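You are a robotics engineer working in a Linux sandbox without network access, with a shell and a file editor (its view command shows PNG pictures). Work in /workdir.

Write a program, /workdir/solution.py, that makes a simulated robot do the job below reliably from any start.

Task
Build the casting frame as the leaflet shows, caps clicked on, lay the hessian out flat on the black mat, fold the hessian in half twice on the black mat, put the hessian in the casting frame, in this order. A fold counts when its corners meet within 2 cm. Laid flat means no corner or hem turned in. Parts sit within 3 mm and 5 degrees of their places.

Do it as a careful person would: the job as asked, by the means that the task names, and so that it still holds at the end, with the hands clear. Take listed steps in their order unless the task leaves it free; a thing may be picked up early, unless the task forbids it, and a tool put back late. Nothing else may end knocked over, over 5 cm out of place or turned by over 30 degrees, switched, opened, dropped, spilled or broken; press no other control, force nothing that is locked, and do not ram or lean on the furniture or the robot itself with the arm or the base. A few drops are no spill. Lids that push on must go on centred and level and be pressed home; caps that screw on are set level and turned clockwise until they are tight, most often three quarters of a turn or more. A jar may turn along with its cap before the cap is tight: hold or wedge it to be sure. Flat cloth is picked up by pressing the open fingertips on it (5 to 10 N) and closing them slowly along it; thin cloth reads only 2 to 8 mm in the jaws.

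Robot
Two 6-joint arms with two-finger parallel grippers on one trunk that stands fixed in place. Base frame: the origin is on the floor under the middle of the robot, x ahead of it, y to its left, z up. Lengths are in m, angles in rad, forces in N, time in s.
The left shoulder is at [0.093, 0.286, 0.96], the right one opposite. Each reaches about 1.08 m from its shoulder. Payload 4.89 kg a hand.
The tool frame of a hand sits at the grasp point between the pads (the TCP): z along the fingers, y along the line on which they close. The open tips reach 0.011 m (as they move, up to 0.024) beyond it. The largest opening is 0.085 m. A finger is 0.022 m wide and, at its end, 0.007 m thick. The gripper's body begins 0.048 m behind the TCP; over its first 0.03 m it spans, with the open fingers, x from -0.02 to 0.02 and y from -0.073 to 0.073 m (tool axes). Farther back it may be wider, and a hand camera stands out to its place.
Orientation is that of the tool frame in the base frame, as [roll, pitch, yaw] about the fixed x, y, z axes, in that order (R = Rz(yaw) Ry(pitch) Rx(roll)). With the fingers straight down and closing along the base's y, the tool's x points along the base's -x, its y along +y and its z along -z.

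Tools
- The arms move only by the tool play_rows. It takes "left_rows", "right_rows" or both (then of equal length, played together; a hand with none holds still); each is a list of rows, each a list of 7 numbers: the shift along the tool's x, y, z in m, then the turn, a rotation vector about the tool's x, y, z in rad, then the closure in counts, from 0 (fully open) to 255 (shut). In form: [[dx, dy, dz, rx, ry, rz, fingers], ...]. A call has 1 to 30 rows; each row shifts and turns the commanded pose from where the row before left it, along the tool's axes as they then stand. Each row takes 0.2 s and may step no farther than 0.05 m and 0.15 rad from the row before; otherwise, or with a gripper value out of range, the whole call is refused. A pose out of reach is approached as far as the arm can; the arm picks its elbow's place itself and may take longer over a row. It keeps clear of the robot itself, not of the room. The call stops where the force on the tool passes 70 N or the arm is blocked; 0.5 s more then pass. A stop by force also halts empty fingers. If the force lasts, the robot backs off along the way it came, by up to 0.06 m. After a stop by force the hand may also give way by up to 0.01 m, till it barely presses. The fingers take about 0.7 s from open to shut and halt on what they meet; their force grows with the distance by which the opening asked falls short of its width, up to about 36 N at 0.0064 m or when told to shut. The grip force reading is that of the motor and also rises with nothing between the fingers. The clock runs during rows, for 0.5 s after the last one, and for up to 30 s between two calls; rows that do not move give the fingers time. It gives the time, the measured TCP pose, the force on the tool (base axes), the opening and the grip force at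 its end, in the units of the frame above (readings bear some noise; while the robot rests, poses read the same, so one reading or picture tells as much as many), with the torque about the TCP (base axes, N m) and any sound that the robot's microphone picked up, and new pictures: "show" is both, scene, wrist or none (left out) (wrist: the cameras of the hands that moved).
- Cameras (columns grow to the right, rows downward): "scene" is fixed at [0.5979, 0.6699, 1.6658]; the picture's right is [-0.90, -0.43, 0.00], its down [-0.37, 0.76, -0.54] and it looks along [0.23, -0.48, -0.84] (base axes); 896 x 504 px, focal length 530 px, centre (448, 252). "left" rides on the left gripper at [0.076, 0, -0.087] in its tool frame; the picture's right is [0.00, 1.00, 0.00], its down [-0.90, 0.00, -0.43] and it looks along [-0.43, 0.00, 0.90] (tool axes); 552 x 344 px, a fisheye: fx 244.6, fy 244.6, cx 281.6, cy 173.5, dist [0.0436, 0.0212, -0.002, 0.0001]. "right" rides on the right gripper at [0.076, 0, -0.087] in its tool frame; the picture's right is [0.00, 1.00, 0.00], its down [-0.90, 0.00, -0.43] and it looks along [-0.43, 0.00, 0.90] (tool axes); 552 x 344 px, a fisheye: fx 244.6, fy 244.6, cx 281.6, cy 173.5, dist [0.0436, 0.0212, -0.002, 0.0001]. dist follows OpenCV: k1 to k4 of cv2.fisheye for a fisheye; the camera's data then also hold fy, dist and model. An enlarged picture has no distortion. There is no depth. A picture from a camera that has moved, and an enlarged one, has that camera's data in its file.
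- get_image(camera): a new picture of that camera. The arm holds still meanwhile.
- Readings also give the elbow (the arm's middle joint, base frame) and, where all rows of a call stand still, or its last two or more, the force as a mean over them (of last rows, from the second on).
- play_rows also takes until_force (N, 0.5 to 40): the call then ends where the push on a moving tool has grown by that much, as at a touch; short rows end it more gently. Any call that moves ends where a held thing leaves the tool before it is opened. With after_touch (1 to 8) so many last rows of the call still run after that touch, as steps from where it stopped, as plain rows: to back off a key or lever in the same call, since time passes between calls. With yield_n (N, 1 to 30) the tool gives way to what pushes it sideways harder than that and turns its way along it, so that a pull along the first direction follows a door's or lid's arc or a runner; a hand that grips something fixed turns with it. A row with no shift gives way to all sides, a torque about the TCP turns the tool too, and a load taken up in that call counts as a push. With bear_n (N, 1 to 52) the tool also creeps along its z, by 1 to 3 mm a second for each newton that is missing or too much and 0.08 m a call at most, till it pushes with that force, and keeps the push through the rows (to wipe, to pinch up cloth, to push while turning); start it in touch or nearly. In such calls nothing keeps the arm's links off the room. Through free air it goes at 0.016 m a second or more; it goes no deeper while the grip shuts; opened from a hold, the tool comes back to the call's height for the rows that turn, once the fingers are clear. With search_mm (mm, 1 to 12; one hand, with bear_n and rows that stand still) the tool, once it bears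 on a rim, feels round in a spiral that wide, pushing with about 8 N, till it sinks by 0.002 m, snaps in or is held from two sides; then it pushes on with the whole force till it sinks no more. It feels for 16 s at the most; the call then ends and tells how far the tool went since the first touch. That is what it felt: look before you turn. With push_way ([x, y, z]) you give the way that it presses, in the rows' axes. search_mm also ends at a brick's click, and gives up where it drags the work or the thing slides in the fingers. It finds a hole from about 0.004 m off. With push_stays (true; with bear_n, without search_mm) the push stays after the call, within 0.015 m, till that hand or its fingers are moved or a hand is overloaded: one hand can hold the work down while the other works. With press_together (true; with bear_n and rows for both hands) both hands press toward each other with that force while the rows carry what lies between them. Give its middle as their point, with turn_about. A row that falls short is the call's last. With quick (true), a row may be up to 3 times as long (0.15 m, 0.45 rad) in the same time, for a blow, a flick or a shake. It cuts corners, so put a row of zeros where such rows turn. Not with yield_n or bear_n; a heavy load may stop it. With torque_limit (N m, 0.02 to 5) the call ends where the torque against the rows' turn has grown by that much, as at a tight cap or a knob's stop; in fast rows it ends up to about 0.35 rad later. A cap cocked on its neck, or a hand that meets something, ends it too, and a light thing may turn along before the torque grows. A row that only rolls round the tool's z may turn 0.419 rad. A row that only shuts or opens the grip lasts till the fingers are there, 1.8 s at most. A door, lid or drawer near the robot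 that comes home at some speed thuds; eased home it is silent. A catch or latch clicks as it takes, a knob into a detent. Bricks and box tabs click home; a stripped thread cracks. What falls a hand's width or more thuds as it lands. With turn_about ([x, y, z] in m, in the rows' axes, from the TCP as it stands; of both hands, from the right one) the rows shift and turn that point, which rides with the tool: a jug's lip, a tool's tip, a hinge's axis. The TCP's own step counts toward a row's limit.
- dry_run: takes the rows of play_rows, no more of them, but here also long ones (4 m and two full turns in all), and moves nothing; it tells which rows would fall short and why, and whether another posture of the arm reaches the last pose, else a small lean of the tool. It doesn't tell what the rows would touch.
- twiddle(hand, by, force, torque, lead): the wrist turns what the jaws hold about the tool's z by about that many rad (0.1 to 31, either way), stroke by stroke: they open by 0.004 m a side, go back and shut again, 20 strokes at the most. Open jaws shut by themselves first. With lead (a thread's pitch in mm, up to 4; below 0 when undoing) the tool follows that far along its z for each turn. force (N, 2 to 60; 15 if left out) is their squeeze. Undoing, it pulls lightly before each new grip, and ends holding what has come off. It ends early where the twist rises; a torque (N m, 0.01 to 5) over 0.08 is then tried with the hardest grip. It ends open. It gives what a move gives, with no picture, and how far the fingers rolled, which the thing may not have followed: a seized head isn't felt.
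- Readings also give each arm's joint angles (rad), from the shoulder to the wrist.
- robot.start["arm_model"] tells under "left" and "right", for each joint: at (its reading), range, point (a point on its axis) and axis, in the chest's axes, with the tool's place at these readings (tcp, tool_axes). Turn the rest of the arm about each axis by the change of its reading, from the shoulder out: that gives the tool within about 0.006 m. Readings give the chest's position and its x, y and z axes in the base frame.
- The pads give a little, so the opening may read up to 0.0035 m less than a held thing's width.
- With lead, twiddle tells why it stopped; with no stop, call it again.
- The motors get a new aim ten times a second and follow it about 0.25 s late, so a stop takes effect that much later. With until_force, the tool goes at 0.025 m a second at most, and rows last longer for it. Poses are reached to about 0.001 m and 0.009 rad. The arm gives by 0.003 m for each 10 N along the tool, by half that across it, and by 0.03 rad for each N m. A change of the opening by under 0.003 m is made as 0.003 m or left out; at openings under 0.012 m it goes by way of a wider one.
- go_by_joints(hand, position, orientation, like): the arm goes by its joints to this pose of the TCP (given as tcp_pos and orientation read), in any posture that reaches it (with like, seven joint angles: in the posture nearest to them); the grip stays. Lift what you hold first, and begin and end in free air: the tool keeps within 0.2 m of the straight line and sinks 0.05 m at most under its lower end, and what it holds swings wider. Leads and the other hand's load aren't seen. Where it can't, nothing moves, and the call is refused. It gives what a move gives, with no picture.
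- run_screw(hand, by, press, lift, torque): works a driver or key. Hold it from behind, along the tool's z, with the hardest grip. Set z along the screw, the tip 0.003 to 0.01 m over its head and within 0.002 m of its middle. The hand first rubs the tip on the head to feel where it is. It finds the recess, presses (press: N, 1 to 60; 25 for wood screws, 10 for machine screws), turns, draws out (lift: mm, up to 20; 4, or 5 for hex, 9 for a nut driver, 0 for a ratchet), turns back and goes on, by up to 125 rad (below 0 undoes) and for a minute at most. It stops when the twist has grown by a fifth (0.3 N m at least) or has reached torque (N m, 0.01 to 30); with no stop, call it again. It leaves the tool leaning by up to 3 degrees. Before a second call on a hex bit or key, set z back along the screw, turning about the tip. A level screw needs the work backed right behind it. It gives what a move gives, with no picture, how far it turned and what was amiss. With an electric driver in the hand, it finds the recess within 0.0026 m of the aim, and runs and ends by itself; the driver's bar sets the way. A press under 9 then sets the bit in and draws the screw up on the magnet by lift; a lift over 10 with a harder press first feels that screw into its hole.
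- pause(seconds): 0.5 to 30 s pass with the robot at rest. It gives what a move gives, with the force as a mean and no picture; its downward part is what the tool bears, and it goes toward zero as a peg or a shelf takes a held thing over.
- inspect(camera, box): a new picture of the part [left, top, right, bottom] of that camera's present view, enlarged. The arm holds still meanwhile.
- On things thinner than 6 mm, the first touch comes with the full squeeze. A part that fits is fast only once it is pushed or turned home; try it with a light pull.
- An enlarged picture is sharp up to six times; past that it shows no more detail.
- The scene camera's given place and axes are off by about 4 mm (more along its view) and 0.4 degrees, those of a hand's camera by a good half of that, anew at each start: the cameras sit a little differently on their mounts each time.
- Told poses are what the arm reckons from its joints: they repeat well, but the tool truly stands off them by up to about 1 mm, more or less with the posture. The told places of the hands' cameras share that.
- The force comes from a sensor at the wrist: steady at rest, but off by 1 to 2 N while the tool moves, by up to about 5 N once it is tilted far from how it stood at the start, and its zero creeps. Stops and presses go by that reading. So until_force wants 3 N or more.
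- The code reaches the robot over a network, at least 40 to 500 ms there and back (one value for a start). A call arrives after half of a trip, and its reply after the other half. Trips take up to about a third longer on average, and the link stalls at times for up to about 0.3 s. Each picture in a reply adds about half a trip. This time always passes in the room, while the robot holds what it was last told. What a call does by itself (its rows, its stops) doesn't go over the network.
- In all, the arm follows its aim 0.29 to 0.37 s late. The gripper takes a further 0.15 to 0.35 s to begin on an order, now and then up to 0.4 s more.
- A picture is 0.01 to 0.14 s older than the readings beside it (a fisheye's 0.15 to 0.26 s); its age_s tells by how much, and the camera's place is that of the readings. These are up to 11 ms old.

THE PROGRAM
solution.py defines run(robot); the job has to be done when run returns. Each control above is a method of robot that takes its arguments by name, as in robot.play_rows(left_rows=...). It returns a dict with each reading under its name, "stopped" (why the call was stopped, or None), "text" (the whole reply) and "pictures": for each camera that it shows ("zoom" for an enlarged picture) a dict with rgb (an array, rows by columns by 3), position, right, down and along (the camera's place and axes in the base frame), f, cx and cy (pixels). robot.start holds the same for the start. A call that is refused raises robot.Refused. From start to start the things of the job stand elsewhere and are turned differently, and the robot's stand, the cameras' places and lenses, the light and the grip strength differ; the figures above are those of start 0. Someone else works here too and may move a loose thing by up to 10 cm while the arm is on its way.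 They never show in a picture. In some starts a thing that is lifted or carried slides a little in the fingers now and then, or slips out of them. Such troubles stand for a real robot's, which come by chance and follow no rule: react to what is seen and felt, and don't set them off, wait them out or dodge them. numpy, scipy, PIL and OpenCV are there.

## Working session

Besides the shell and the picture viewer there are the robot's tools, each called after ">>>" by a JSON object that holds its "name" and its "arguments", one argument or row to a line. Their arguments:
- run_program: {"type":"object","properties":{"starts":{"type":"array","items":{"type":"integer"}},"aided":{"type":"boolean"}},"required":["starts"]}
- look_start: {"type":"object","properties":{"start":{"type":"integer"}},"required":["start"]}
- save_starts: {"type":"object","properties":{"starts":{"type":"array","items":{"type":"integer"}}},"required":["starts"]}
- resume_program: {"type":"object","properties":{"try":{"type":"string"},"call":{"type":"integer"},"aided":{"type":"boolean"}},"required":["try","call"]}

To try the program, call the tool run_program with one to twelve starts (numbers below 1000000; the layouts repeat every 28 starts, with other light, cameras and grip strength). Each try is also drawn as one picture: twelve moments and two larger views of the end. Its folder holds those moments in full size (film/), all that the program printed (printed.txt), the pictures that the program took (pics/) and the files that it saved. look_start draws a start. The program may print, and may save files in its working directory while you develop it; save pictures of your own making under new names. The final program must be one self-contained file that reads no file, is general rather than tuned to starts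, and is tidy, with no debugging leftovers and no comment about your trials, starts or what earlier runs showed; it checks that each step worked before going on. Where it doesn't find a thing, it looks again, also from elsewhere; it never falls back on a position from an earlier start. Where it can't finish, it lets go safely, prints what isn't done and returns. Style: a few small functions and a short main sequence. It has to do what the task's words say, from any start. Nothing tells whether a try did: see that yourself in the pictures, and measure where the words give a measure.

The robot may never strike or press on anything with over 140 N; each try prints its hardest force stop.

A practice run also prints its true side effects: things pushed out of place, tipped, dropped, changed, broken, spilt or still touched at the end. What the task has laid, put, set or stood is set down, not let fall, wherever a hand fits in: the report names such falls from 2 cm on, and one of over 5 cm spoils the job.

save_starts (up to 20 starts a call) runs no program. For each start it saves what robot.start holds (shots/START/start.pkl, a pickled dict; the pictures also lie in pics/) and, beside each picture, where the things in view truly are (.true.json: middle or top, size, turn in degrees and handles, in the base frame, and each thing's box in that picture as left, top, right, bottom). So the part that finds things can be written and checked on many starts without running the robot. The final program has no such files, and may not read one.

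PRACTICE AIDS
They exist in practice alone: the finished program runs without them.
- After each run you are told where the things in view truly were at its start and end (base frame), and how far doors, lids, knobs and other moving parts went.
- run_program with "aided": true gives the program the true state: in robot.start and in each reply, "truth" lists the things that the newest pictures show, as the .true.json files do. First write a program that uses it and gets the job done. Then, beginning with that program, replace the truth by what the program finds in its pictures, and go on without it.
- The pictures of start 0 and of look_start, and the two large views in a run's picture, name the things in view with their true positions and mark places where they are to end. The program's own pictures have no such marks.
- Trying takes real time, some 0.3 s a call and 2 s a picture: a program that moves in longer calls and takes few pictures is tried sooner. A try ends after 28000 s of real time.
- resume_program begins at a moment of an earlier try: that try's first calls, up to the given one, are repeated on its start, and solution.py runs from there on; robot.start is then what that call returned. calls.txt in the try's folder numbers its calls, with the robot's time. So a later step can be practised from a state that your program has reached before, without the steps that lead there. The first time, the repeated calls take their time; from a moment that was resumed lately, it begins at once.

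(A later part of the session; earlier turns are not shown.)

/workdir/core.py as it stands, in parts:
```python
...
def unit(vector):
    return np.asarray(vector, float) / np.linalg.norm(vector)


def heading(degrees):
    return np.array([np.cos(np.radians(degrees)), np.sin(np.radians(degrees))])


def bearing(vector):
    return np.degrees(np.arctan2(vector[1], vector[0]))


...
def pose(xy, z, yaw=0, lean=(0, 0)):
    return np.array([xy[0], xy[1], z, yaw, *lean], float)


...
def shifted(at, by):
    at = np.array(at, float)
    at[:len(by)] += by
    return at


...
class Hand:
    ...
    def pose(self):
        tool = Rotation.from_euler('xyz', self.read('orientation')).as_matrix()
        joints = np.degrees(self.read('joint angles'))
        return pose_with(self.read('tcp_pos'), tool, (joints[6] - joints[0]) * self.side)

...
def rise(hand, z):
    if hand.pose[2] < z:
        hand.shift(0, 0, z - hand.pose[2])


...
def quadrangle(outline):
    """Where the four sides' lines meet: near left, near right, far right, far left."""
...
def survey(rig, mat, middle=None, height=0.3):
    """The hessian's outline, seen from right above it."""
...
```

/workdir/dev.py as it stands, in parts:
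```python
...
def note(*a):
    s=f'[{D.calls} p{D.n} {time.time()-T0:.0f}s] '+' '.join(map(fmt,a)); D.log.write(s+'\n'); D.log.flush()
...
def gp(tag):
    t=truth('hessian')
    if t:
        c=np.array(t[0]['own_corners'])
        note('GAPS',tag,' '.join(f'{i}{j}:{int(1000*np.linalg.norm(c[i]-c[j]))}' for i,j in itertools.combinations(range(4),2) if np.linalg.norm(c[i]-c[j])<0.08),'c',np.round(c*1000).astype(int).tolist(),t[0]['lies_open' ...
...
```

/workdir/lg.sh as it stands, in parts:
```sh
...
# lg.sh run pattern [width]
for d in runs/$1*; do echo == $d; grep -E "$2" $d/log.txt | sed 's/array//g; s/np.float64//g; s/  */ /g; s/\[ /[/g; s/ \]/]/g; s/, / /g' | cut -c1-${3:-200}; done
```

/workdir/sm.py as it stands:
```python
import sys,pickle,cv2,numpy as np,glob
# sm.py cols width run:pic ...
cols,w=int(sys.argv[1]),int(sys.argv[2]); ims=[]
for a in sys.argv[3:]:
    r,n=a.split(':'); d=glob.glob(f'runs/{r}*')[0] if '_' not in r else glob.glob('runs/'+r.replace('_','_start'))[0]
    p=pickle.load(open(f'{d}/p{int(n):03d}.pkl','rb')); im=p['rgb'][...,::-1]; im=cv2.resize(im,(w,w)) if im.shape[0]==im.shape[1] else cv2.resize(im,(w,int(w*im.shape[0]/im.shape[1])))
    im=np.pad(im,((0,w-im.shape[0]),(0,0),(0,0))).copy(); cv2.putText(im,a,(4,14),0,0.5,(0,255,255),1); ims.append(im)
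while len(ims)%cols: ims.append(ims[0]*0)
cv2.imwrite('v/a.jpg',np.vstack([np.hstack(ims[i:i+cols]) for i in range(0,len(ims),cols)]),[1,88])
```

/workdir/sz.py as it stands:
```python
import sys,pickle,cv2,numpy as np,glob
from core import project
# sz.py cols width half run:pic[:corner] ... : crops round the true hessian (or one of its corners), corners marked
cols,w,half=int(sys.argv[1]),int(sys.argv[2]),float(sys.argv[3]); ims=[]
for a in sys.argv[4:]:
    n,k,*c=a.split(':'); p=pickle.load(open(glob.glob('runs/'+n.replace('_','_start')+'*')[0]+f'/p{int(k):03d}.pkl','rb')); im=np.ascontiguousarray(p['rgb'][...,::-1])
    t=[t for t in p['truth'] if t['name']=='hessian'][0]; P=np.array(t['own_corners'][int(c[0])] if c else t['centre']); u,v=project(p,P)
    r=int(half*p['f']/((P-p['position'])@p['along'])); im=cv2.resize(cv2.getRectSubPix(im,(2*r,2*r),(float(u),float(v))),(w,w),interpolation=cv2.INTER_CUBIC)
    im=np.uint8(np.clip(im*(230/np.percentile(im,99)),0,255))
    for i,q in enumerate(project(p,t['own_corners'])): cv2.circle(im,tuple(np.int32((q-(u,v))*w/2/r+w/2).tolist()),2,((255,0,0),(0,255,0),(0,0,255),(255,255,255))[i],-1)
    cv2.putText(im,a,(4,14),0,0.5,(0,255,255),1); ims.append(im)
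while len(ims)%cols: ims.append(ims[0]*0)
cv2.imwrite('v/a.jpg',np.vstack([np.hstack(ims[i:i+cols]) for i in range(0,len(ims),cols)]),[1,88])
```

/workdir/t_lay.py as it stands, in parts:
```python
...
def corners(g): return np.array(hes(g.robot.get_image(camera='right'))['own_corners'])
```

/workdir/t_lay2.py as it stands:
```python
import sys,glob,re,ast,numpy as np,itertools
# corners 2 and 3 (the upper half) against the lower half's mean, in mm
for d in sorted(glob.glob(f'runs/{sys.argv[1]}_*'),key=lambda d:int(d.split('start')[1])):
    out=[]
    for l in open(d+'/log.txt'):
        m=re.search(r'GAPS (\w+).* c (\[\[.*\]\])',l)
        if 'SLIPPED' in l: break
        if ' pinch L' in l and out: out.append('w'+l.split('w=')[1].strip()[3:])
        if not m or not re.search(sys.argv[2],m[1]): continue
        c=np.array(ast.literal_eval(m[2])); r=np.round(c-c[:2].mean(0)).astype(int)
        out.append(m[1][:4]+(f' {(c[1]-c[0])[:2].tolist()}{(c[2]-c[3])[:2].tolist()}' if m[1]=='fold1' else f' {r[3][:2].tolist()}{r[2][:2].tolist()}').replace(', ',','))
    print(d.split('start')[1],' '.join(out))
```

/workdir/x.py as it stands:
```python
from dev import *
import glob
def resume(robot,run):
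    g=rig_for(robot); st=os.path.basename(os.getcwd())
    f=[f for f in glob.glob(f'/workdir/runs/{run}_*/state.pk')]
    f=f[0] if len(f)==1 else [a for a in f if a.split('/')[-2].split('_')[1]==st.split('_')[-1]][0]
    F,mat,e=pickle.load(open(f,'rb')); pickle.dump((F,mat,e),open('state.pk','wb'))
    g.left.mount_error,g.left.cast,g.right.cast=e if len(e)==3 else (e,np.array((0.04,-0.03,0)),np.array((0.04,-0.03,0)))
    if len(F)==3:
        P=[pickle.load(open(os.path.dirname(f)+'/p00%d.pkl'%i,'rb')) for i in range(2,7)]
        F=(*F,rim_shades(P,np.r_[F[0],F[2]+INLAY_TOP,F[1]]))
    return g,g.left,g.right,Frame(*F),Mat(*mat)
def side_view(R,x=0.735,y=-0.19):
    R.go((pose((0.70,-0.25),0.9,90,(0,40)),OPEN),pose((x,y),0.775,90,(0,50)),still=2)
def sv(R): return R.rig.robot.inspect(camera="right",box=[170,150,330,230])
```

>>> {"name": "run_program", "arguments": {
  "starts": [100,101,104,106,109,110,111,112],
  "aided": true
}}

```text
start 100: the program ran to its end; ended at 383 s after 141 calls; force stops 0; side effects: none; picture: runs/098_start100/film.png
truly, at the start (base frame, m): long fence middle [0.928, 0.333, 0.758], turned -89.0 degrees; short fence middle [0.991, 0.029, 0.758], turned -89.0 degrees; long fence middle [1.004, 0.333, 0.758], turned -87.0 degrees; short fence middle [1.029, 0.067, 0.758], turned -91.0 degrees; pin cap middle [0.641, 0.483, 0.749], turned 8.0 degrees; pin cap middle [0.718, 0.5, 0.749], turned 37.0 degrees; pin cap middle [0.794, 0.508, 0.749], turned -12.0 degrees; pin cap middle [0.749, 0.458, 0.749], turned 3.0 degrees; hessian middle [0.782, -0.016, 0.759], its own corners [[0.764, 0.093, 0.743], [0.796, -0.004, 0.743], [0.867, -0.114, 0.743], [0.679, -0.031, 0.743]], 35% lying open; black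 mat top [0.785, -0.015, 0.742], turned -90.0 degrees; casting frame top [0.77, 0.305, 0.761], turned -90.0 degrees; red peg middle [0.79, -0.26, 0.748], turned -95.0 degrees; yellow peg middle [0.85, -0.26, 0.748], turned -86.0 degrees
truly, at the end (base frame, m): long fence middle [0.928, 0.333, 0.758], turned -89.0 degrees; short fence middle [0.991, 0.029, 0.758], turned -89.0 degrees; long fence middle [1.004, 0.333, 0.758], turned -87.0 degrees; short fence middle [1.029, 0.067, 0.758], turned -91.0 degrees; pin cap middle [0.641, 0.483, 0.749], turned 8.0 degrees; pin cap middle [0.718, 0.5, 0.749], turned 37.0 degrees; pin cap middle [0.794, 0.508, 0.749], turned -12.0 degrees; pin cap middle [0.749, 0.458, 0.749], turned 3.0 degrees; hessian middle [0.759, 0.308, 0.765], its own corners [[0.701, 0.374, 0.764], [0.701, 0.371, 0.762], [0.705, 0.373, 0.776], [0.704, 0.377, 0.772]], 28% lying open; black mat top [0.785, -0.015, 0.742], turned -90.0 degrees; casting frame top [0.77, 0.305, 0.761], turned -90.0 degrees; red peg middle [0.79, -0.26, 0.748], turned -95.0 degrees; yellow peg middle [0.85, -0.26, 0.748], turned -86.0 degrees; grey t-shirt middle [0.894, -0.53, 0.742], its own corners (two of the hem, then the upper outer ends) [[0.634, -0.712, 0.742], [0.634, -0.348, 0.743], [1.021, -0.255, 0.743], [1.021, -0.805, 0.743]], the middle of its top edge [1.118, -0.53, 0.742], 100% lying open

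start 101: the program ran to its end; ended at 349 s after 139 calls; force stops 0; side effects: none; picture: runs/098_start101/film.png
truly, at the start (base frame, m): long fence middle [0.949, 0.314, 0.758], turned -84.0 degrees; short fence middle [0.975, 0.011, 0.758], turned -89.0 degrees; long fence middle [1.011, 0.283, 0.758], turned -86.0 degrees; short fence middle [1.015, 0.007, 0.758], turned -91.0 degrees; pin cap middle [0.715, 0.455, 0.749], turned 14.0 degrees; pin cap middle [0.709, 0.494, 0.749], turned -10.0 degrees; pin cap middle [0.794, 0.461, 0.749], turned 19.0 degrees; pin cap middle [0.879, 0.46, 0.749], turned 15.0 degrees; hessian middle [0.782, -0.016, 0.759], its own corners [[0.764, 0.093, 0.743], [0.796, -0.004, 0.743], [0.867, -0.114, 0.743], [0.679, -0.031, 0.743]], 35% lying open; black mat top [0.785, -0.015, 0.742], turned -90.0 degrees; casting frame top [0.77, 0.305, 0.761], turned -90.0 degrees; red peg middle [0.79, -0.26, 0.748], turned -95.0 degrees
truly, at the end (base frame, m): long fence middle [0.949, 0.314, 0.758], turned -84.0 degrees; short fence middle [0.975, 0.011, 0.758], turned -89.0 degrees; long fence middle [1.011, 0.283, 0.758], turned -86.0 degrees; short fence middle [1.015, 0.007, 0.758], turned -91.0 degrees; pin cap middle [0.715, 0.455, 0.749], turned 14.0 degrees; pin cap middle [0.709, 0.494, 0.749], turned -10.0 degrees; pin cap middle [0.794, 0.461, 0.749], turned 19.0 degrees; pin cap middle [0.879, 0.46, 0.749], turned 15.0 degrees; hessian middle [0.756, 0.307, 0.765], its own corners [[0.699, 0.372, 0.764], [0.7, 0.37, 0.762], [0.698, 0.372, 0.773], [0.698, 0.375, 0.769]], 27% lying open; black mat top [0.785, -0.015, 0.742], turned -90.0 degrees; casting frame top [0.77, 0.305, 0.761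], turned -90.0 degrees; red peg middle [0.79, -0.26, 0.748], turned -95.0 degrees; yellow peg middle [0.85, -0.26, 0.748], turned -86.0 degrees; grey t-shirt middle [0.894, -0.53, 0.742], its own corners (two of the hem, then the upper outer ends) [[0.634, -0.712, 0.742], [0.634, -0.348, 0.743], [1.021, -0.255, 0.743], [1.021, -0.805, 0.743]], the middle of its top edge [1.118, -0.53, 0.742], 100% lying open

start 104: the program ran to its end; ended at 321 s after 141 calls; force stops 0; side effects: none; picture: runs/098_start104/film.png
truly, at the start (base frame, m): long fence middle [0.943, 0.307, 0.758], turned -85.0 degrees; short fence middle [0.982, 0.033, 0.758], turned -92.0 degrees; long fence middle [1.016, 0.297, 0.758], turned -94.0 degrees; short fence middle [1.03, 0.02, 0.758], turned -90.0 degrees; pin cap middle [0.726, 0.473, 0.749], turned -5.0 degrees; pin cap middle [0.664, 0.466, 0.749], turned -34.0 degrees; pin cap middle [0.803, 0.48, 0.749], turned -33.0 degrees; pin cap middle [0.958, 0.467, 0.749], turned -16.0 degrees; hessian middle [0.782, -0.016, 0.759], its own corners [[0.764, 0.093, 0.743], [0.796, -0.004, 0.743], [0.867, -0.114, 0.743], [0.679, -0.031, 0.743]], 35% lying open; black mat top [0.785, -0.015, 0.742], turned -90.0 degrees; casting frame top [0.77, 0.305, 0.761], turned -90.0 degrees; red peg middle [0.79, -0.26, 0.748], turned -95.0 degrees; yellow peg middle [0.85, -0.26, 0.748], turned -86.0 degrees
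truly, at the end (base frame, m): long fence middle [0.943, 0.307, 0.758], turned -85.0 degrees; short fence middle [0.982, 0.033, 0.758], turned -92.0 degrees; long fence middle [1.016, 0.297, 0.758], turned -94.0 degrees; short fence middle [1.03, 0.02, 0.758], turned -90.0 degrees; pin cap middle [0.726, 0.473, 0.749], turned -5.0 degrees; pin cap middle [0.664, 0.466, 0.749], turned -34.0 degrees; pin cap middle [0.803, 0.48, 0.749], turned -33.0 degrees; pin cap middle [0.958, 0.467, 0.749], turned -16.0 degrees; hessian middle [0.76, 0.306, 0.765], its own corners [[0.701, 0.37, 0.763], [0.702, 0.37, 0.762], [0.703, 0.372, 0.773], [0.7, 0.375, 0.771]], 28% lying open; black mat top [0.785, -0.015, 0.742], turned -90.0 degrees; casting frame top [0.77, 0.305, 0.761], turned -90.0 degrees; red peg middle [0.79, -0.26, 0.748], turned -95.0 degrees; yellow peg middle [0.85, -0.26, 0.748], turned -86.0 degrees; grey t-shirt middle [0.894, -0.53, 0.742], its own corners (two of the hem, then the upper outer ends) [[0.634, -0.712, 0.742], [0.634, -0.348, 0.743], [1.021, -0.255, 0.743], [1.021, -0.805, 0.743]], the middle of its top edge [1.118, -0.53, 0.742], 100% lying open

start 106: the program ran to its end; ended at 346 s after 147 calls; force stops 0; side effects: none; picture: runs/098_start106/film.png
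truly, at the start (base frame, m): long fence middle [0.945, 0.285, 0.759], turned -90.0 degrees; short fence middle [0.98, 0.02, 0.758], turned -90.0 degrees; long fence middle [0.994, 0.323, 0.758], turned -95.0 degrees; short fence middle [1.017, 0.07, 0.758], turned -91.0 degrees; pin cap middle [0.737, 0.504, 0.749], turned -19.0 degrees; pin cap middle [0.796, 0.505, 0.749], turned -7.0 degrees; pin cap middle [0.924, 0.448, 0.749], turned 22.0 degrees; pin cap middle [0.876, 0.487, 0.749], turned 9.0 degrees; hessian middle [0.782, -0.016, 0.759], its own corners [[0.764, 0.093, 0.743], [0.796, -0.004, 0.743], [0.867, -0.114, 0.743], [0.679, -0.031, 0.743]], 35% lying open; black mat top [0.785, -0.015, 0.742], turned -90.0 degrees; casting frame top [0.77, 0.305, 0.761], turned -90.0 degrees; red peg middle [0.79, -0.26, 0.748], turned -95.0 degrees
truly, at the end (base frame, m): long fence middle [0.945, 0.285, 0.759], turned -90.0 degrees; short fence middle [0.98, 0.02, 0.758], turned -90.0 degrees; long fence middle [0.994, 0.323, 0.758], turned -95.0 degrees; short fence middle [1.017, 0.07, 0.758], turned -91.0 degrees; pin cap middle [0.737, 0.504, 0.749], turned -19.0 degrees; pin cap middle [0.796, 0.505, 0.749], turned -7.0 degrees; pin cap middle [0.924, 0.448, 0.749], turned 22.0 degrees; pin cap middle [0.876, 0.487, 0.749], turned 9.0 degrees; hessian middle [0.708, 0.312, 0.772], its own corners [[0.693, 0.384, 0.765], [0.693, 0.401, 0.761], [0.657, 0.376, 0.768], [0.677, 0.384, 0.779]], 26% lying open; black mat top [0.785, -0.015, 0.742], turned -90.0 degrees; casting frame top [0.77, 0.305, 0.761], turned -90.0 degrees; red peg middle [0.79, -0.26, 0.748], turned -95.0 degrees; yellow peg middle [0.85, -0.26, 0.748], turned -86.0 degrees;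 grey t-shirt middle [0.894, -0.53, 0.742], its own corners (two of the hem, then the upper outer ends) [[0.634, -0.712, 0.742], [0.634, -0.348, 0.743], [1.021, -0.255, 0.743], [1.021, -0.805, 0.743]], the middle of its top edge [1.118, -0.53, 0.742], 100% lying open
Not done: lay out and fold the hessian and put it in the frame (the hessian kept slipping).

start 109: the program ran to its end; ended at 320 s after 145 calls; force stops 0; side effects: none; picture: runs/098_start109/film.png
truly, at the start (base frame, m): long fence middle [0.945, 0.285, 0.759], turned -90.0 degrees; short fence middle [0.98, 0.02, 0.758], turned -90.0 degrees; long fence middle [1.0, 0.31, 0.758], turned -94.0 degrees; short fence middle [1.04, 0.059, 0.758], turned -89.0 degrees; pin cap middle [0.699, 0.458, 0.749], turned 6.0 degrees; pin cap middle [0.787, 0.507, 0.749], turned 14.0 degrees; pin cap middle [0.894, 0.469, 0.749], turned -1.0 degrees; pin cap middle [0.739, 0.452, 0.749], turned 21.0 degrees; hessian middle [0.782, -0.016, 0.759], its own corners [[0.764, 0.093, 0.743], [0.796, -0.004, 0.743], [0.867, -0.114, 0.743], [0.679, -0.031, 0.743]], 35% lying open; black mat top [0.785, -0.015, 0.742], turned -90.0 degrees; casting frame top [0.77, 0.305, 0.761], turned -90.0 degrees; red peg middle [0.79, -0.26, 0.748], turned -95.0 degrees; yellow peg middle [0.85, -0.26, 0.748], turned -86.0 degrees
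truly, at the end (base frame, m): long fence middle [0.945, 0.285, 0.759], turned -90.0 degrees; short fence middle [0.98, 0.02, 0.758], turned -90.0 degrees; long fence middle [1.0, 0.31, 0.758], turned -94.0 degrees; short fence middle [1.04, 0.059, 0.758], turned -89.0 degrees; pin cap middle [0.699, 0.458, 0.749], turned 6.0 degrees; pin cap middle [0.787, 0.507, 0.749], turned 14.0 degrees; pin cap middle [0.894, 0.469, 0.749], turned -1.0 degrees; pin cap middle [0.739, 0.452, 0.749], turned 21.0 degrees; hessian middle [0.757, 0.308, 0.765], its own corners [[0.7, 0.373, 0.763], [0.701, 0.369, 0.762], [0.697, 0.371, 0.776], [0.698, 0.376, 0.772]], 28% lying open; black mat top [0.785, -0.015, 0.742], turned -90.0 degrees; casting frame top [0.77, 0.305, 0.761], turned -90.0 degrees; red peg middle [0.79, -0.26, 0.748], turned -95.0 degrees; yellow peg middle [0.85, -0.26, 0.748], turned -86.0 degrees; grey t-shirt middle [0.894, -0.53, 0.742], its own corners (two of the hem, then the upper outer ends) [[0.634, -0.712, 0.742], [0.634, -0.348, 0.743], [1.021, -0.255, 0.743], [1.021, -0.805, 0.743]], the middle of its top edge [1.118, -0.53, 0.742], 100% lying open

start 110: the program ran to its end; ended at 316 s after 141 calls; force stops 0; side effects: none; picture: runs/098_start110/film.png
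truly, at the start (base frame, m): long fence middle [0.948, 0.29, 0.758], turned -86.0 degrees; short fence middle [0.983, 0.006, 0.758], turned -88.0 degrees; long fence middle [1.002, 0.281, 0.758], turned -93.0 degrees; short fence middle [1.03, 0.029, 0.758], turned -91.0 degrees; pin cap middle [0.705, 0.476, 0.749], turned 30.0 degrees; pin cap middle [0.643, 0.479, 0.749], turned 7.0 degrees; pin cap middle [0.82, 0.478, 0.749], turned 6.0 degrees; pin cap middle [0.952, 0.444, 0.749], turned 4.0 degrees; hessian middle [0.782, -0.016, 0.759], its own corners [[0.764, 0.093, 0.743], [0.796, -0.004, 0.743], [0.867, -0.114, 0.743], [0.679, -0.031, 0.743]], 35% lying open; black mat top [0.785, -0.015, 0.742], turned -90.0 degrees; casting frame top [0.77, 0.305, 0.761], turned -90.0 degrees; red peg middle [0.79, -0.26, 0.748], turned -95.0 degrees; yellow peg middle [0.85, -0.26, 0.748], turned -86.0 degrees
truly, at the end (base frame, m): long fence middle [0.948, 0.29, 0.758], turned -86.0 degrees; short fence middle [0.983, 0.006, 0.758], turned -88.0 degrees; long fence middle [1.002, 0.281, 0.758], turned -93.0 degrees; short fence middle [1.03, 0.029, 0.758], turned -91.0 degrees; pin cap middle [0.705, 0.476, 0.749], turned 30.0 degrees; pin cap middle [0.643, 0.479, 0.749], turned 7.0 degrees; pin cap middle [0.82, 0.478, 0.749], turned 6.0 degrees; pin cap middle [0.952, 0.444, 0.749], turned 4.0 degrees; hessian middle [0.758, 0.308, 0.765], its own corners [[0.7, 0.372, 0.764], [0.701, 0.371, 0.762], [0.701, 0.372, 0.774], [0.699, 0.375, 0.77]], 28% lying open; black mat top [0.785, -0.015, 0.742], turned -90.0 degrees; casting frame top [0.77, 0.305, 0.761], turned -90.0 degrees; red peg middle [0.79, -0.26, 0.748], turned -95.0 degrees; yellow peg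 middle [0.85, -0.26, 0.748], turned -86.0 degrees; grey t-shirt middle [0.894, -0.53, 0.742], its own corners (two of the hem, then the upper outer ends) [[0.634, -0.712, 0.742], [0.634, -0.348, 0.743], [1.021, -0.255, 0.743], [1.021, -0.805, 0.743]], the middle of its top edge [1.118, -0.53, 0.742], 100% lying open

start 111: the program ran to its end; ended at 345 s after 153 calls; force stops 0; side effects: none; picture: runs/098_start111/film.png
truly, at the start (base frame, m): long fence middle [0.953, 0.309, 0.758], turned -93.0 degrees; short fence middle [0.982, 0.039, 0.758], turned -93.0 degrees; long fence middle [1.01, 0.301, 0.758], turned -93.0 degrees; short fence middle [1.024, 0.028, 0.758], turned -89.0 degrees; pin cap middle [0.632, 0.473, 0.749], turned -5.0 degrees; pin cap middle [0.899, 0.448, 0.749], turned -22.0 degrees; pin cap middle [0.717, 0.505, 0.749], turned 28.0 degrees; pin cap middle [0.851, 0.457, 0.749], turned -29.0 degrees; hessian middle [0.782, -0.016, 0.759], its own corners [[0.764, 0.093, 0.743], [0.796, -0.004, 0.743], [0.867, -0.114, 0.743], [0.679, -0.031, 0.743]], 35% lying open; black mat top [0.785, -0.015, 0.742], turned -90.0 degrees; casting frame top [0.77, 0.305, 0.761], turned -90.0 degrees; red peg middle [0.79, -0.26, 0.748], turned -95.0 degrees
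truly, at the end (base frame, m): long fence middle [0.953, 0.309, 0.758], turned -93.0 degrees; short fence middle [0.982, 0.039, 0.758], turned -93.0 degrees; long fence middle [1.01, 0.301, 0.758], turned -93.0 degrees; short fence middle [1.024, 0.028, 0.758], turned -89.0 degrees; pin cap middle [0.632, 0.473, 0.749], turned -5.0 degrees; pin cap middle [0.899, 0.448, 0.749], turned -22.0 degrees; pin cap middle [0.717, 0.505, 0.749], turned 28.0 degrees; pin cap middle [0.851, 0.457, 0.749], turned -29.0 degrees; hessian middle [0.701, 0.308, 0.77], its own corners [[0.67, 0.378, 0.766], [0.646, 0.374, 0.759], [0.649, 0.376, 0.787], [0.651, 0.373, 0.786]], 26% lying open; black mat top [0.785, -0.015, 0.742], turned -90.0 degrees; casting frame top [0.77, 0.305, 0.761], turned -90.0 degrees; red peg middle [0.79, -0.26, 0.748], turned -95.0 degrees; yellow peg middle [0.85, -0.26, 0.748], turned -86.0 degrees; grey t-shirt middle [0.894, -0.53, 0.742], its own corners (two of the hem, then the upper outer ends) [[0.634, -0.712, 0.742], [0.634, -0.348, 0.743], [1.021, -0.255, 0.743], [1.021, -0.805, 0.743]], the middle of its top edge [1.118, -0.53, 0.742], 100% lying open
Not done: lay out and fold the hessian and put it in the frame (the hessian kept slipping).

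start 112: the program ran to its end; ended at 371 s after 158 calls; force stops 0; side effects: none; picture: runs/098_start112/film.png
truly, at the start (base frame, m): long fence middle [0.94, 0.295, 0.758], turned -88.0 degrees; short fence middle [0.992, 0.01, 0.758], turned -90.0 degrees; long fence middle [1.006, 0.27, 0.758], turned -85.0 degrees; short fence middle [1.041, 0.014, 0.758], turned -89.0 degrees; pin cap middle [0.69, 0.499, 0.749], turned 3.0 degrees; pin cap middle [0.764, 0.481, 0.749], turned -34.0 degrees; pin cap middle [0.719, 0.451, 0.749], turned 1.0 degrees; pin cap middle [0.882, 0.496, 0.749], turned -22.0 degrees; hessian middle [0.782, -0.016, 0.759], its own corners [[0.764, 0.093, 0.743], [0.796, -0.004, 0.743], [0.867, -0.114, 0.743], [0.679, -0.031, 0.743]], 35% lying open; black mat top [0.785, -0.015, 0.742], turned -90.0 degrees; casting frame top [0.77, 0.305, 0.761], turned -90.0 degrees; red peg middle [0.79, -0.26, 0.748], turned -95.0 degrees; yellow peg middle [0.85, -0.26, 0.748], turned -86.0 degrees
truly, at the end (base frame, m): long fence middle [0.94, 0.295, 0.758], turned -88.0 degrees; short fence middle [0.992, 0.01, 0.758], turned -90.0 degrees; long fence middle [1.006, 0.27, 0.758], turned -85.0 degrees; short fence middle [1.041, 0.014, 0.758], turned -89.0 degrees; pin cap middle [0.69, 0.499, 0.749], turned 3.0 degrees; pin cap middle [0.764, 0.481, 0.749], turned -34.0 degrees; pin cap middle [0.719, 0.451, 0.749], turned 1.0 degrees; pin cap middle [0.882, 0.496, 0.749], turned -22.0 degrees; hessian middle [0.754, 0.306, 0.768], its own corners [[0.693, 0.36, 0.762], [0.757, 0.307, 0.762], [0.693, 0.37, 0.776], [0.695, 0.375, 0.774]], 26% lying open; black mat top [0.785, -0.015, 0.742], turned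 -90.0 degrees; casting frame top [0.77, 0.305, 0.761], turned -90.0 degrees; red peg middle [0.79, -0.26, 0.748], turned -95.0 degrees; yellow peg middle [0.85, -0.26, 0.748], turned -86.0 degrees; grey t-shirt middle [0.894, -0.53, 0.742], its own corners (two of the hem, then the upper outer ends) [[0.634, -0.712, 0.742], [0.634, -0.348, 0.743], [1.021, -0.255, 0.743], [1.021, -0.805, 0.743]], the middle of its top edge [1.118, -0.53, 0.742], 100% lying open
```

```bash
cd /workdir; python3 t_st.py 098 | cut -c1-260; python3 t_lay2.py 098 'fold2|pinched|dragged|released|gripped|frame' | cut -c1-220
```

```text
100 lay(35) flat(100,z6,d-2) f1(2,8) x2 even[15:3,4,11] fold[14:2,4,11] pinc[15:8,4,10] drag[18:-8,2,14] rele[20:-10,2,14] x0 even[20:-10,2,14] grip[18:-4,3,14] hang[43:34,0,0] down[20:12,5,11] fram[15:4,2,11]
101 lay(35) flat(100,z1,d-3) f1(3,4) x1 even[16:4,10,9] fold[14:3,8,8] pinc[16:5,8,9] drag[17:-10,2,9] rele[18:-12,1,6] x-4 even[18:-12,1,6] grip[19:-8,4,13] hang[28:22,1,8] down[28:18,6,16] fram[11:-2,2,8]
104 lay(35) flat(100,z2,d-5) f1(2,3) x-1 even[16:2,10,10] fold[14:2,9,9] pinc[15:4,9,9] drag[16:-11,2,10] rele[17:-13,2,9] x-1 even[17:-13,2,9] grip[18:-8,2,12] hang[29:24,-1,5] down[28:16,8,17] fram[11:0,4,10]
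106 lay(35) flat(100,z6,d-5) f1(2,10) x0 even[16:-2,6,12] fold[16:0,6,12] pinc[25:-4,11,11] drag[44:-23,-14,16] rele[43:-26,-16,2] x-7 even[43:-26,-16,2] x-2 even[36:-24,-10,1] grip[69:-32,0,31] hang[66:34,7,30] down[66:14,6,42] SLIP@144/p27
109 lay(35) flat(100,z6,d-2) f1(2,8) x-5 even[18:-2,8,12] x0 even[17:2,8,12] fold[17:2,8,12] pinc[18:4,10,11] drag[19:-14,0,10] rele[18:-16,-1,6] x-1 even[18:-16,-1,6] grip[23:-14,2,15] hang[62:37,16,12] down[30:12,5,21] fram[15:-3,2,12]
110 lay(35) flat(100,z5,d-4) f1(2,4) x0 even[14:0,8,8] fold[15:0,7,10] pinc[14:3,8,8] drag[17:-10,1,10] rele[18:-13,1,9] x0 even[18:-13,1,9] grip[17:-7,2,12] hang[29:25,0,6] down[24:14,6,14] fram[12:0,2,9]
111 lay(35) flat(100,z3,d-2) f1(2,4) x-1 even[18:-2,10,10] fold[18:-2,10,10] pinc[15:0,9,9] drag[18:-14,0,8] rele[20:-18,-2,6] x-5 even[20:-18,-2,6] x-1 even[21:-19,0,4] grip[43:-28,6,20] hang[59:32,13,30] down[48:9,7,42] SLIP@150/p27
112 lay(35) flat(100,z3,d-3) f1(2,4) x7 even[16:10,7,10] x3 even[15:6,7,10] fold[13:6,1,9] pinc[15:10,2,8] drag[20:-10,4,16] rele[21:-14,3,14] x-5 even[21:-14,3,14] x-2 even[22:-15,4,14] grip[48:-34,8,22] hang[208:64,55,90] down[89:-20,38,36] fram[93:-31,39,13
100 fold [5,4][0,2] w048 pinc [9,5][6,3] drag [-8,4][-8,1] rele [-10,3][-11,1] grip [-4,5][-4,1] fram [3,4][4,0]
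101 fold [5,7][1,8] w044 pinc [6,7][4,8] drag [-10,2][-11,0] rele [-12,2][-14,0] grip [-8,5][-10,2] fram [-2,4][-2,1]
104 fold [3,10][0,8] w06 pinc [6,10][4,8] drag [-12,4][-10,2] rele [-13,3][-13,1] grip [-9,4][-8,2] fram [-2,5][2,2]
106 fold [0,6][-2,6] w06 pinc [2,8][-10,14] drag [-16,-4][-30,-26] rele [-20,-5][-32,-28] grip [-24,5][-40,-5]
109 fold [4,8][0,8] w05 pinc [6,10][2,10] drag [-14,1][-16,-2] rele [-16,0][-16,-2] grip [-12,4][-15,0] fram [-2,5][-4,0]
110 fold [2,8][-2,6] w043 pinc [4,8][2,8] drag [-10,2][-11,0] rele [-13,2][-13,0] grip [-6,4][-8,0] fram [-2,4][0,0]
111 fold [1,8][-6,10] w059 pinc [2,8][-2,10] drag [-14,1][-14,-2] rele [-17,-1][-18,-2] grip [-26,2][-30,10]
112 fold [10,0][2,2] w044 pinc [12,1][8,3] drag [-10,6][-10,2] rele [-14,4][-14,2] grip [-31,6][-37,10] fram [-30,42][-32,36]
```

```bash
cd /workdir; for s in 101 106 111 112; do grep -A30 'GAPS fold2' runs/098_start$s/log.txt | grep -E 'pinch L|dragged|released|oblong|faces|gripped|\*' | cut -c1-190; echo; done; python3 sz.py 8 240 0.1 $(for s in 100 101 104 106 109 110 111 112; do n=$(grep -m1 'GAPS released' runs/098_start$s/log.txt | sed 's/.* p\([0-9]*\) .*GAPS.*/\1/'); echo 098_$s:$((n-3)); done) $(for s in 100 101 104 106 109 110 111 112; do n=$(grep -m1 'GAPS released' runs/098_start$s/log.txt | sed 's/.* p\([0-9]*\) .*GAPS.*/\1/'); echo 098_$s:$((n)); done)  $(for s in 100 101 104 106 109 110 111 112; do n=$(grep -m1 'GAPS gripped' runs/098_start$s/log.txt | sed 's/.* p\([0-9]*\) .*GAPS.*/\1/'); echo 098_$s:$((n-1)); done)
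```

```text
[104 p17 432s] oblong [[ 0.7078  0.035 ] [ 0.7122 -0.0969] [ 0.8538 -0.0994] [ 0.853   0.0383]] [0.1434 0.1348] 0.9979 0.0066 0.0016
[110 p17 465s] pinch L[ 0.7322 -0.0305  0.7702][-88.1  10.    0.6] F[-0.9, 0.9, 0.5] T[-0.13, -0.03, -0.04] w=0.0044
[113 p19 498s] GAPS dragged 01:3 02:14 03:10 12:16 13:13 23:4 c [[566, -66, 729], [568, -67, 727], [556, -66, 739], [557, -64, 735]] 0.2500 0.7670
[118 p20 513s] GAPS released 01:4 02:13 03:10 12:17 13:14 23:4 c [[569, -70, 723], [572, -72, 721], [557, -71, 730], [559, -69, 727]] 0.2600 0.7580
[125 p22 528s] oblong [[ 0.5609 -0.0651] [ 0.5626 -0.206 ] [ 0.6861 -0.2032] [ 0.6917 -0.0586]] [0.1272 0.1428] 1.0040 0.0081 0.0092
[128 p22 543s] faces L[ 0.5607 -0.1315  0.7453][-87.8  84.7   2.8] F[-0.7, -4.2, -0.5] T[0.02, -0.01, 0.55] w=0.004
[129 p23 545s] GAPS gripped 01:2 02:17 03:12 12:19 13:14 23:6 c [[560, -71, 735], [561, -73, 734], [551, -70, 750], [553, -67, 745]] 0.2600 0.7580
[138 p26 629s] oblong [[0.6964 0.3776] [0.6937 0.2363] [0.8217 0.2335] [0.8252 0.3736]] [0.1284 0.1407] 1.0017 0.0034 0.0021

[104 p17 437s] oblong [[ 0.7125  0.0296] [ 0.7064 -0.0999] [ 0.8492 -0.1046] [ 0.8477  0.0331]] [0.1391 0.1337] 0.9973 0.0065 0.0035
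[110 p17 465s] pinch L[ 0.7323 -0.0363  0.7705][-93.   10.1  -0.4] F[-1.0, -0.5, -0.4] T[0.04, -0.08, 0.0] w=0.006
[113 p19 489s] GAPS dragged 01:2 02:42 03:20 12:44 13:21 23:26 c [[564, -74, 719], [566, -73, 719], [535, -99, 737], [549, -77, 732]] 0.2400 0.7720
[118 p20 503s] GAPS released 01:2 02:41 03:20 12:43 13:22 23:27 c [[573, -74, 712], [575, -74, 712], [542, -102, 710], [554, -79, 719]] 0.2700 0.7630
[131 p23 534s] oblong [[ 0.5468 -0.0754] [ 0.5594 -0.2128] [ 0.6845 -0.202 ] [ 0.6868 -0.0566]] [0.1334 0.1417] 0.9728 0.0131 0.0061
[134 p23 578s] faces L[ 0.5598 -0.1392  0.7454][-83.8  84.7   9.4] F[1.4, -1.0, -0.7] T[0.05, -0.04, 0.11] w=0.0069
[135 p24 579s] GAPS gripped 01:13 02:57 03:21 12:68 13:34 23:39 c [[566, -85, 716], [579, -87, 712], [532, -91, 762], [549, -81, 728]] 0.2700 0.7640
[144 p27 657s] oblong [[0.6735 0.3951] [0.6735 0.2476] [0.7644 0.2367] [0.7857 0.3679]] [0.1035 0.1402] 0.9950 0.0087 0.0299

[105 p17 390s] oblong [[ 0.7046  0.0312] [ 0.7063 -0.1009] [ 0.8504 -0.1048] [ 0.8485  0.0347]] [0.144  0.1358] 0.9992 0.0063 0.0003
[111 p17 419s] pinch L[ 0.7289 -0.0345  0.7719][-89.2   9.8   0.4] F[-0.3, -0.3, 0.6] T[0.01, 0.06, 0.02] w=0.0059
[114 p19 445s] GAPS dragged 01:2 02:15 03:14 12:17 13:17 23:3 c [[566, -70, 721], [568, -70, 720], [553, -72, 729], [553, -69, 728]] 0.2500 0.7660
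[119 p20 456s] GAPS released 01:2 02:18 03:16 12:20 13:18 23:1 c [[574, -71, 714], [576, -71, 714], [557, -73, 720], [558, -72, 719]] 0.2500 0.7590
[132 p23 487s] oblong [[ 0.5588 -0.0642] [ 0.5567 -0.2056] [ 0.684  -0.2028] [ 0.6864 -0.0557]] [0.1276 0.1442] 0.9892 0.0091 0.0083
[135 p23 504s] faces L[ 0.5587 -0.131   0.7449][-87.2  84.9   4.5] F[0.6, -2.2, 3.3] T[0.08, 0.62, 0.45] w=0.0109
[140 p23 537s] faces L[ 0.5552 -0.1303  0.7449][-87.3  84.8   3.7] F[0.2, -2.0, 3.4] T[0.1, 0.58, 0.43] w=0.0084
[141 p24 538s] GAPS gripped 01:7 02:36 03:26 12:43 13:32 23:13 c [[565, -78, 720], [571, -81, 718], [538, -70, 744], [542, -77, 733]] 0.2700 0.7630
[150 p27 615s] oblong [[0.6722 0.3724] [0.6722 0.2372] [0.7623 0.2298] [0.7698 0.3692]] [0.094  0.1374] 1.0015 0.0054 0.0336

[112 p18 449s] oblong [[ 0.7124  0.031 ] [ 0.7124 -0.1025] [ 0.8552 -0.1028] [ 0.8595  0.031 ]] [0.145  0.1337] 0.9961 0.0032 0.0035
[118 p18 481s] pinch L[ 0.7345 -0.0354  0.7715][-90.1   9.9   0.1] F[-1.1, 0.0, 1.6] T[0.02, -0.04, -0.01] w=0.0044
[121 p20 512s] GAPS dragged 01:1 02:18 03:18 12:20 13:19 23:4 c [[567, -72, 720], [568, -73, 719], [557, -71, 736], [558, -67, 735]] 0.2500 0.7650
[126 p21 524s] GAPS released 01:1 02:19 03:18 12:20 13:20 23:3 c [[574, -73, 714], [575, -74, 713], [560, -72, 727], [561, -69, 727]] 0.2500 0.7570
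[139 p24 553s] oblong [[ 0.5632 -0.0625] [ 0.5614 -0.2071] [ 0.69   -0.2035] [ 0.69   -0.058 ]] [0.1278 0.1451] 0.9968 0.0071 0.0094
[142 p24 567s] faces L[ 0.5604 -0.1303  0.7456][-88.4  84.6   2.8] F[2.7, -2.0, 2.0] T[0.01, 0.36, 0.29] w=0.0108
[147 p24 601s] faces L[ 0.5563 -0.1308  0.7446][-88.1  85.    2.8] F[2.5, -2.4, 3.0] T[0.01, 0.45, 0.35] w=0.004
[148 p25 603s] GAPS gripped 01:11 02:45 03:35 12:48 13:38 23:10 c [[581, -85, 714], [583, -75, 708], [545, -70, 737], [551, -74, 729]] 0.2700 0.7670
[157 p28 696s] oblong [[0.7026 0.3786] [0.6902 0.2282] [0.8223 0.2382] [0.819  0.3828]] [0.1245 0.1478] 1.0009 0.0096 0.0033
```

View /workdir/v/a.jpg

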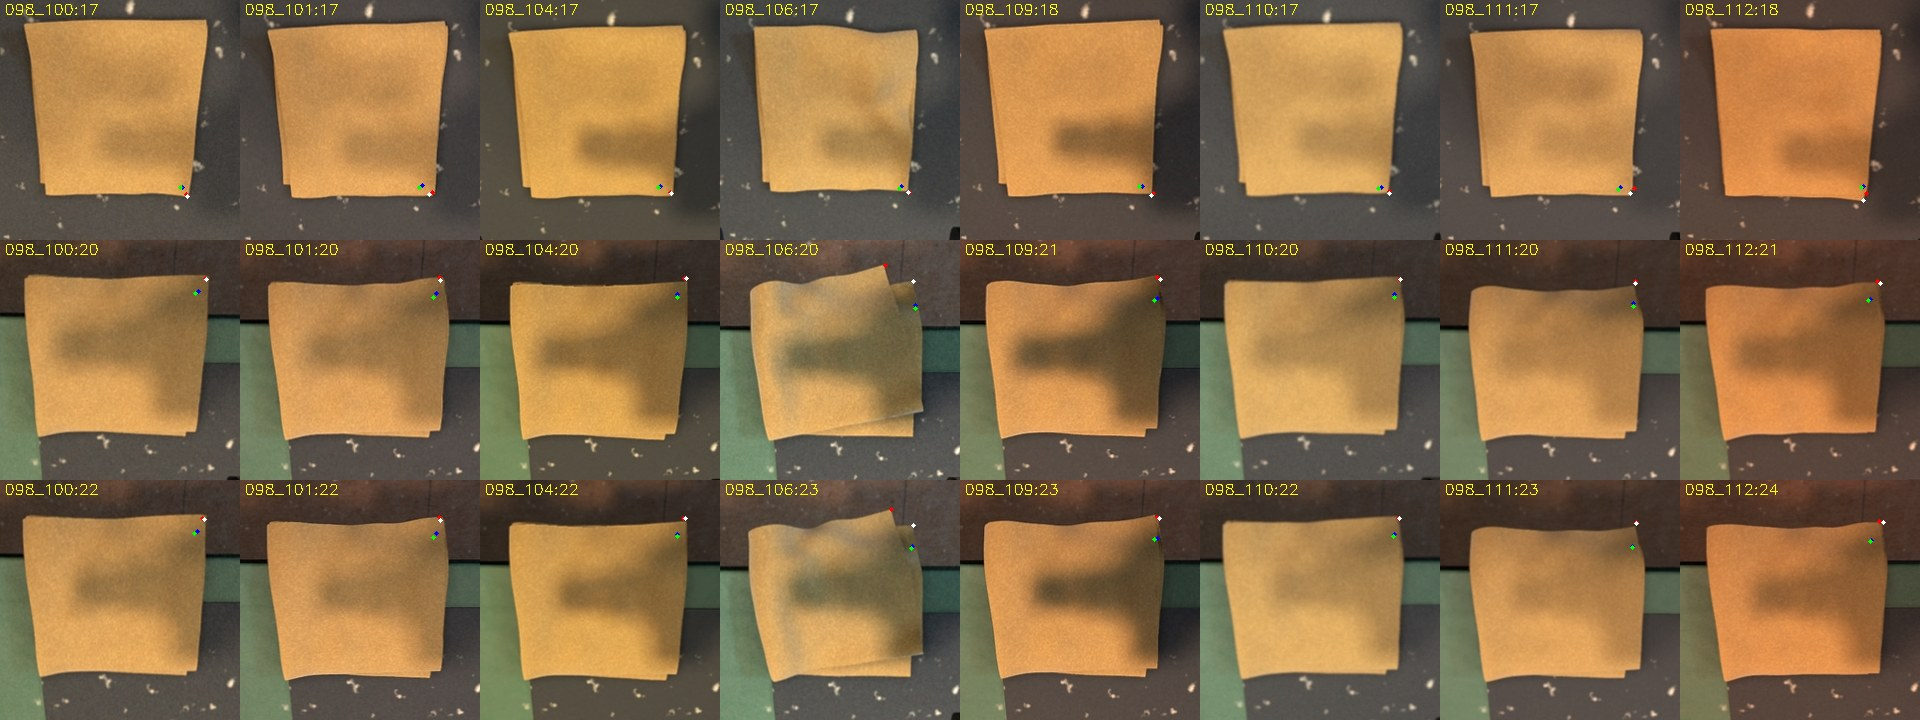

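```bash
cd /workdir; for d in runs/098_start*; do echo "$d $(grep -E 'GAPS (fold1|even|fold2|pinched)' $d/log.txt | head -5| awk '{printf "%s:%s ", $5, $NF}')"; done; cat > solution.py <<'E'
import sys; sys.path.insert(0,'/workdir')
from x import *
def press(hand, mat, corners, mid, inset, force, opening=OPEN):
    along = corners[0] - corners[1]
    at = pose(corners[0] - mid * unit(along) + inset * heading(bearing(along) - 90), mat.z + 0.02, bearing(along) - 90)
    hand.go((shifted(at, (0, 0, 0.06)), opening), shifted(at, (0, 0, 0.03)))
    hand.go(at, step=0.008, still=1)
    hand.go(None, still=10, bear_n=force)
    note('pressed', mid,inset,force,hand)
    rise(hand, mat.z + 0.09)
def run(robot):
    g,L,R,F,mat=resume(robot,'090')
    c=quadrangle(survey(g,mat,np.array((0.775,-0.035)),0.19)); gp('fold2')
    side_view(R); sv(R)
    for a in ((0.055,0.018,30),(0.05,0.018,12,0.03),(0.05,0.008,12,0.07),(0.05,0.028,12,0.07),(0.035,0.012,30,0.045)):
        press(L,mat,c,*a); sv(R); gp('after')
E
```

```text
runs/098_start100 fold1:0.7490 even:0.7610 fold2:0.7580 pinched:0.7670 even:0.7570 
runs/098_start101 fold1:0.7520 even:0.7600 fold2:0.7580 pinched:0.7670 even:0.7580 
runs/098_start104 fold1:0.7500 even:0.7600 fold2:0.7590 pinched:0.7660 even:0.7580 
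runs/098_start106 fold1:0.7510 even:0.7730 fold2:0.7660 pinched:0.7740 even:0.7630 
runs/098_start109 fold1:0.7490 even:0.7580 even:0.7590 fold2:0.7580 pinched:0.7670 
runs/098_start110 fold1:0.7490 even:0.7590 fold2:0.7590 pinched:0.7680 even:0.7580 
runs/098_start111 fold1:0.7510 even:0.7590 fold2:0.7580 pinched:0.7680 even:0.7590 
runs/098_start112 fold1:0.7510 even:0.7630 even:0.7640 fold2:0.7580 pinched:0.7660 
```

>>> {"name": "resume_program", "arguments": {
  "try": "090_start104",
  "call": 102,
  "aided": true
}}

```text
start 104: the program ran to its end; ended at 279 s after 30 calls; force stops 0; side effects: none; picture: runs/099_start104/film.png
truly, at the start (base frame, m): long fence middle [0.943, 0.307, 0.758], turned -85.0 degrees; short fence middle [0.982, 0.033, 0.758], turned -92.0 degrees; long fence middle [1.016, 0.297, 0.758], turned -94.0 degrees; short fence middle [1.03, 0.02, 0.758], turned -90.0 degrees; pin cap middle [0.726, 0.473, 0.749], turned -5.0 degrees; pin cap middle [0.664, 0.466, 0.749], turned -34.0 degrees; pin cap middle [0.803, 0.48, 0.749], turned -33.0 degrees; pin cap middle [0.958, 0.467, 0.749], turned -16.0 degrees; hessian middle [0.782, -0.016, 0.759], its own corners [[0.764, 0.093, 0.743], [0.796, -0.004, 0.743], [0.867, -0.114, 0.743], [0.679, -0.031, 0.743]], 35% lying open; black mat top [0.785, -0.015, 0.742], turned -90.0 degrees; casting frame top [0.77, 0.305, 0.761], turned -90.0 degrees; red peg middle [0.79, -0.26, 0.748], turned -95.0 degrees; yellow peg middle [0.85, -0.26, 0.748], turned -86.0 degrees
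truly, at the end (base frame, m): long fence middle [0.943, 0.307, 0.758], turned -85.0 degrees; short fence middle [0.982, 0.033, 0.758], turned -92.0 degrees; long fence middle [1.016, 0.297, 0.758], turned -94.0 degrees; short fence middle [1.03, 0.02, 0.758], turned -90.0 degrees; pin cap middle [0.726, 0.473, 0.749], turned -5.0 degrees; pin cap middle [0.664, 0.466, 0.749], turned -34.0 degrees; pin cap middle [0.803, 0.48, 0.749], turned -33.0 degrees; pin cap middle [0.958, 0.467, 0.749], turned -16.0 degrees; hessian middle [0.778, -0.032, 0.747], its own corners [[0.839, 0.026, 0.744], [0.841, 0.024, 0.743], [0.843, 0.029, 0.756], [0.843, 0.027, 0.753]], 27% lying open; black mat top [0.785, -0.015, 0.742], turned -90.0 degrees; casting frame top [0.77, 0.305, 0.761], turned -90.0 degrees; red peg middle [0.79, -0.26, 0.748], turned -95.0 degrees; yellow peg middle [0.85, -0.26, 0.748], turned -86.0 degrees; blue tin middle [1.03, -0.17, 0.757], turned -90.0 degrees; grey t-shirt middle [0.894, -0.53, 0.742], its own corners (two of the hem, then the upper outer ends) [[0.634, -0.712, 0.742], [0.634, -0.348, 0.743], [1.021, -0.255, 0.743], [1.021, -0.805, 0.743]], the middle of its top edge [1.118, -0.53, 0.742], 100% lying open
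```

```bash
cd /workdir; grep -v survey runs/099_start104/log.txt | cut -c1-200; python3 sm.py 3 600 099_104:2 099_104:3 099_104:4 099_104:5 099_104:6 099_104:7
```

```text
[3 p1 5s] GAPS fold2 01:3 02:14 03:12 12:14 13:12 23:2 c [[839, 26, 744], [841, 24, 743], [849, 25, 755], [848, 26, 753]] 0.2500 0.7640
[8 p2 23s] pressed 0.0550 0.0180 30 L[ 0.7349 -0.0227  0.755 ][-1.4  0.4  1. ] F[-8.0, 5.5, 31.0] T[0.56, 0.02, 0.21] w=0.088
[10 p3 28s] GAPS after 01:3 02:13 03:11 12:13 13:11 23:2 c [[839, 26, 744], [841, 24, 743], [847, 25, 755], [846, 26, 753]] 0.2500 0.7720
[13 p3 42s] pressed 0.0500 0.0180 12 L[ 0.7339 -0.0189  0.7709][-1.7 -0.3 -0.1] F[-3.3, 1.6, 12.3] T[0.2, 0.09, 0.06] w=0.0296
[15 p4 46s] GAPS after 01:3 02:12 03:11 12:13 13:11 23:3 c [[839, 26, 744], [841, 24, 743], [844, 28, 755], [846, 27, 753]] 0.2500 0.7710
[18 p4 61s] pressed 0.0500 0.0080 12 L[ 0.7232 -0.0175  0.7618][-1.5  0.2  0.3] F[-5.0, 1.6, 11.7] T[0.29, -0.17, 0.07] w=0.0721
[19 p4 66s]    * {'stopped': 'stopped in row 2 (left hand): the held thing left the tool; the commanded pose is now the measured one'}
[20 p5 67s] GAPS after 01:3 02:12 03:10 12:13 13:11 23:3 c [[839, 26, 744], [841, 24, 743], [844, 29, 755], [845, 27, 753]] 0.2600 0.7690
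[23 p5 83s] pressed 0.0500 0.0280 12 L[ 0.7434 -0.0184  0.7624][-1.3  0.3  0.3] F[-2.1, 2.0, 12.0] T[0.34, 0.02, 0.04] w=0.0716
[24 p5 85s]    * {'stopped': 'stopped in row 2 (left hand): the held thing left the tool; the commanded pose is now the measured one'}
[25 p6 86s] GAPS after 01:3 02:12 03:10 12:13 13:10 23:3 c [[839, 26, 744], [841, 24, 743], [845, 29, 755], [845, 27, 752]] 0.2600 0.7690
[28 p6 113s] pressed 0.0350 0.0120 30 L[ 0.7289 -0.0044  0.7659][-1.9  0.6  0.1] F[-7.9, 2.3, 28.7] T[-0.01, -0.04, -0.08] w=0.05
[29 p6 116s]    * {'stopped': 'stopped in row 2 (left hand): the held thing left the tool; the commanded pose is now the measured one'}
[30 p7 117s] GAPS after 01:3 02:13 03:9 12:14 13:10 23:3 c [[839, 26, 744], [841, 24, 743], [843, 29, 756], [843, 27, 753]] 0.2700 0.7650
```

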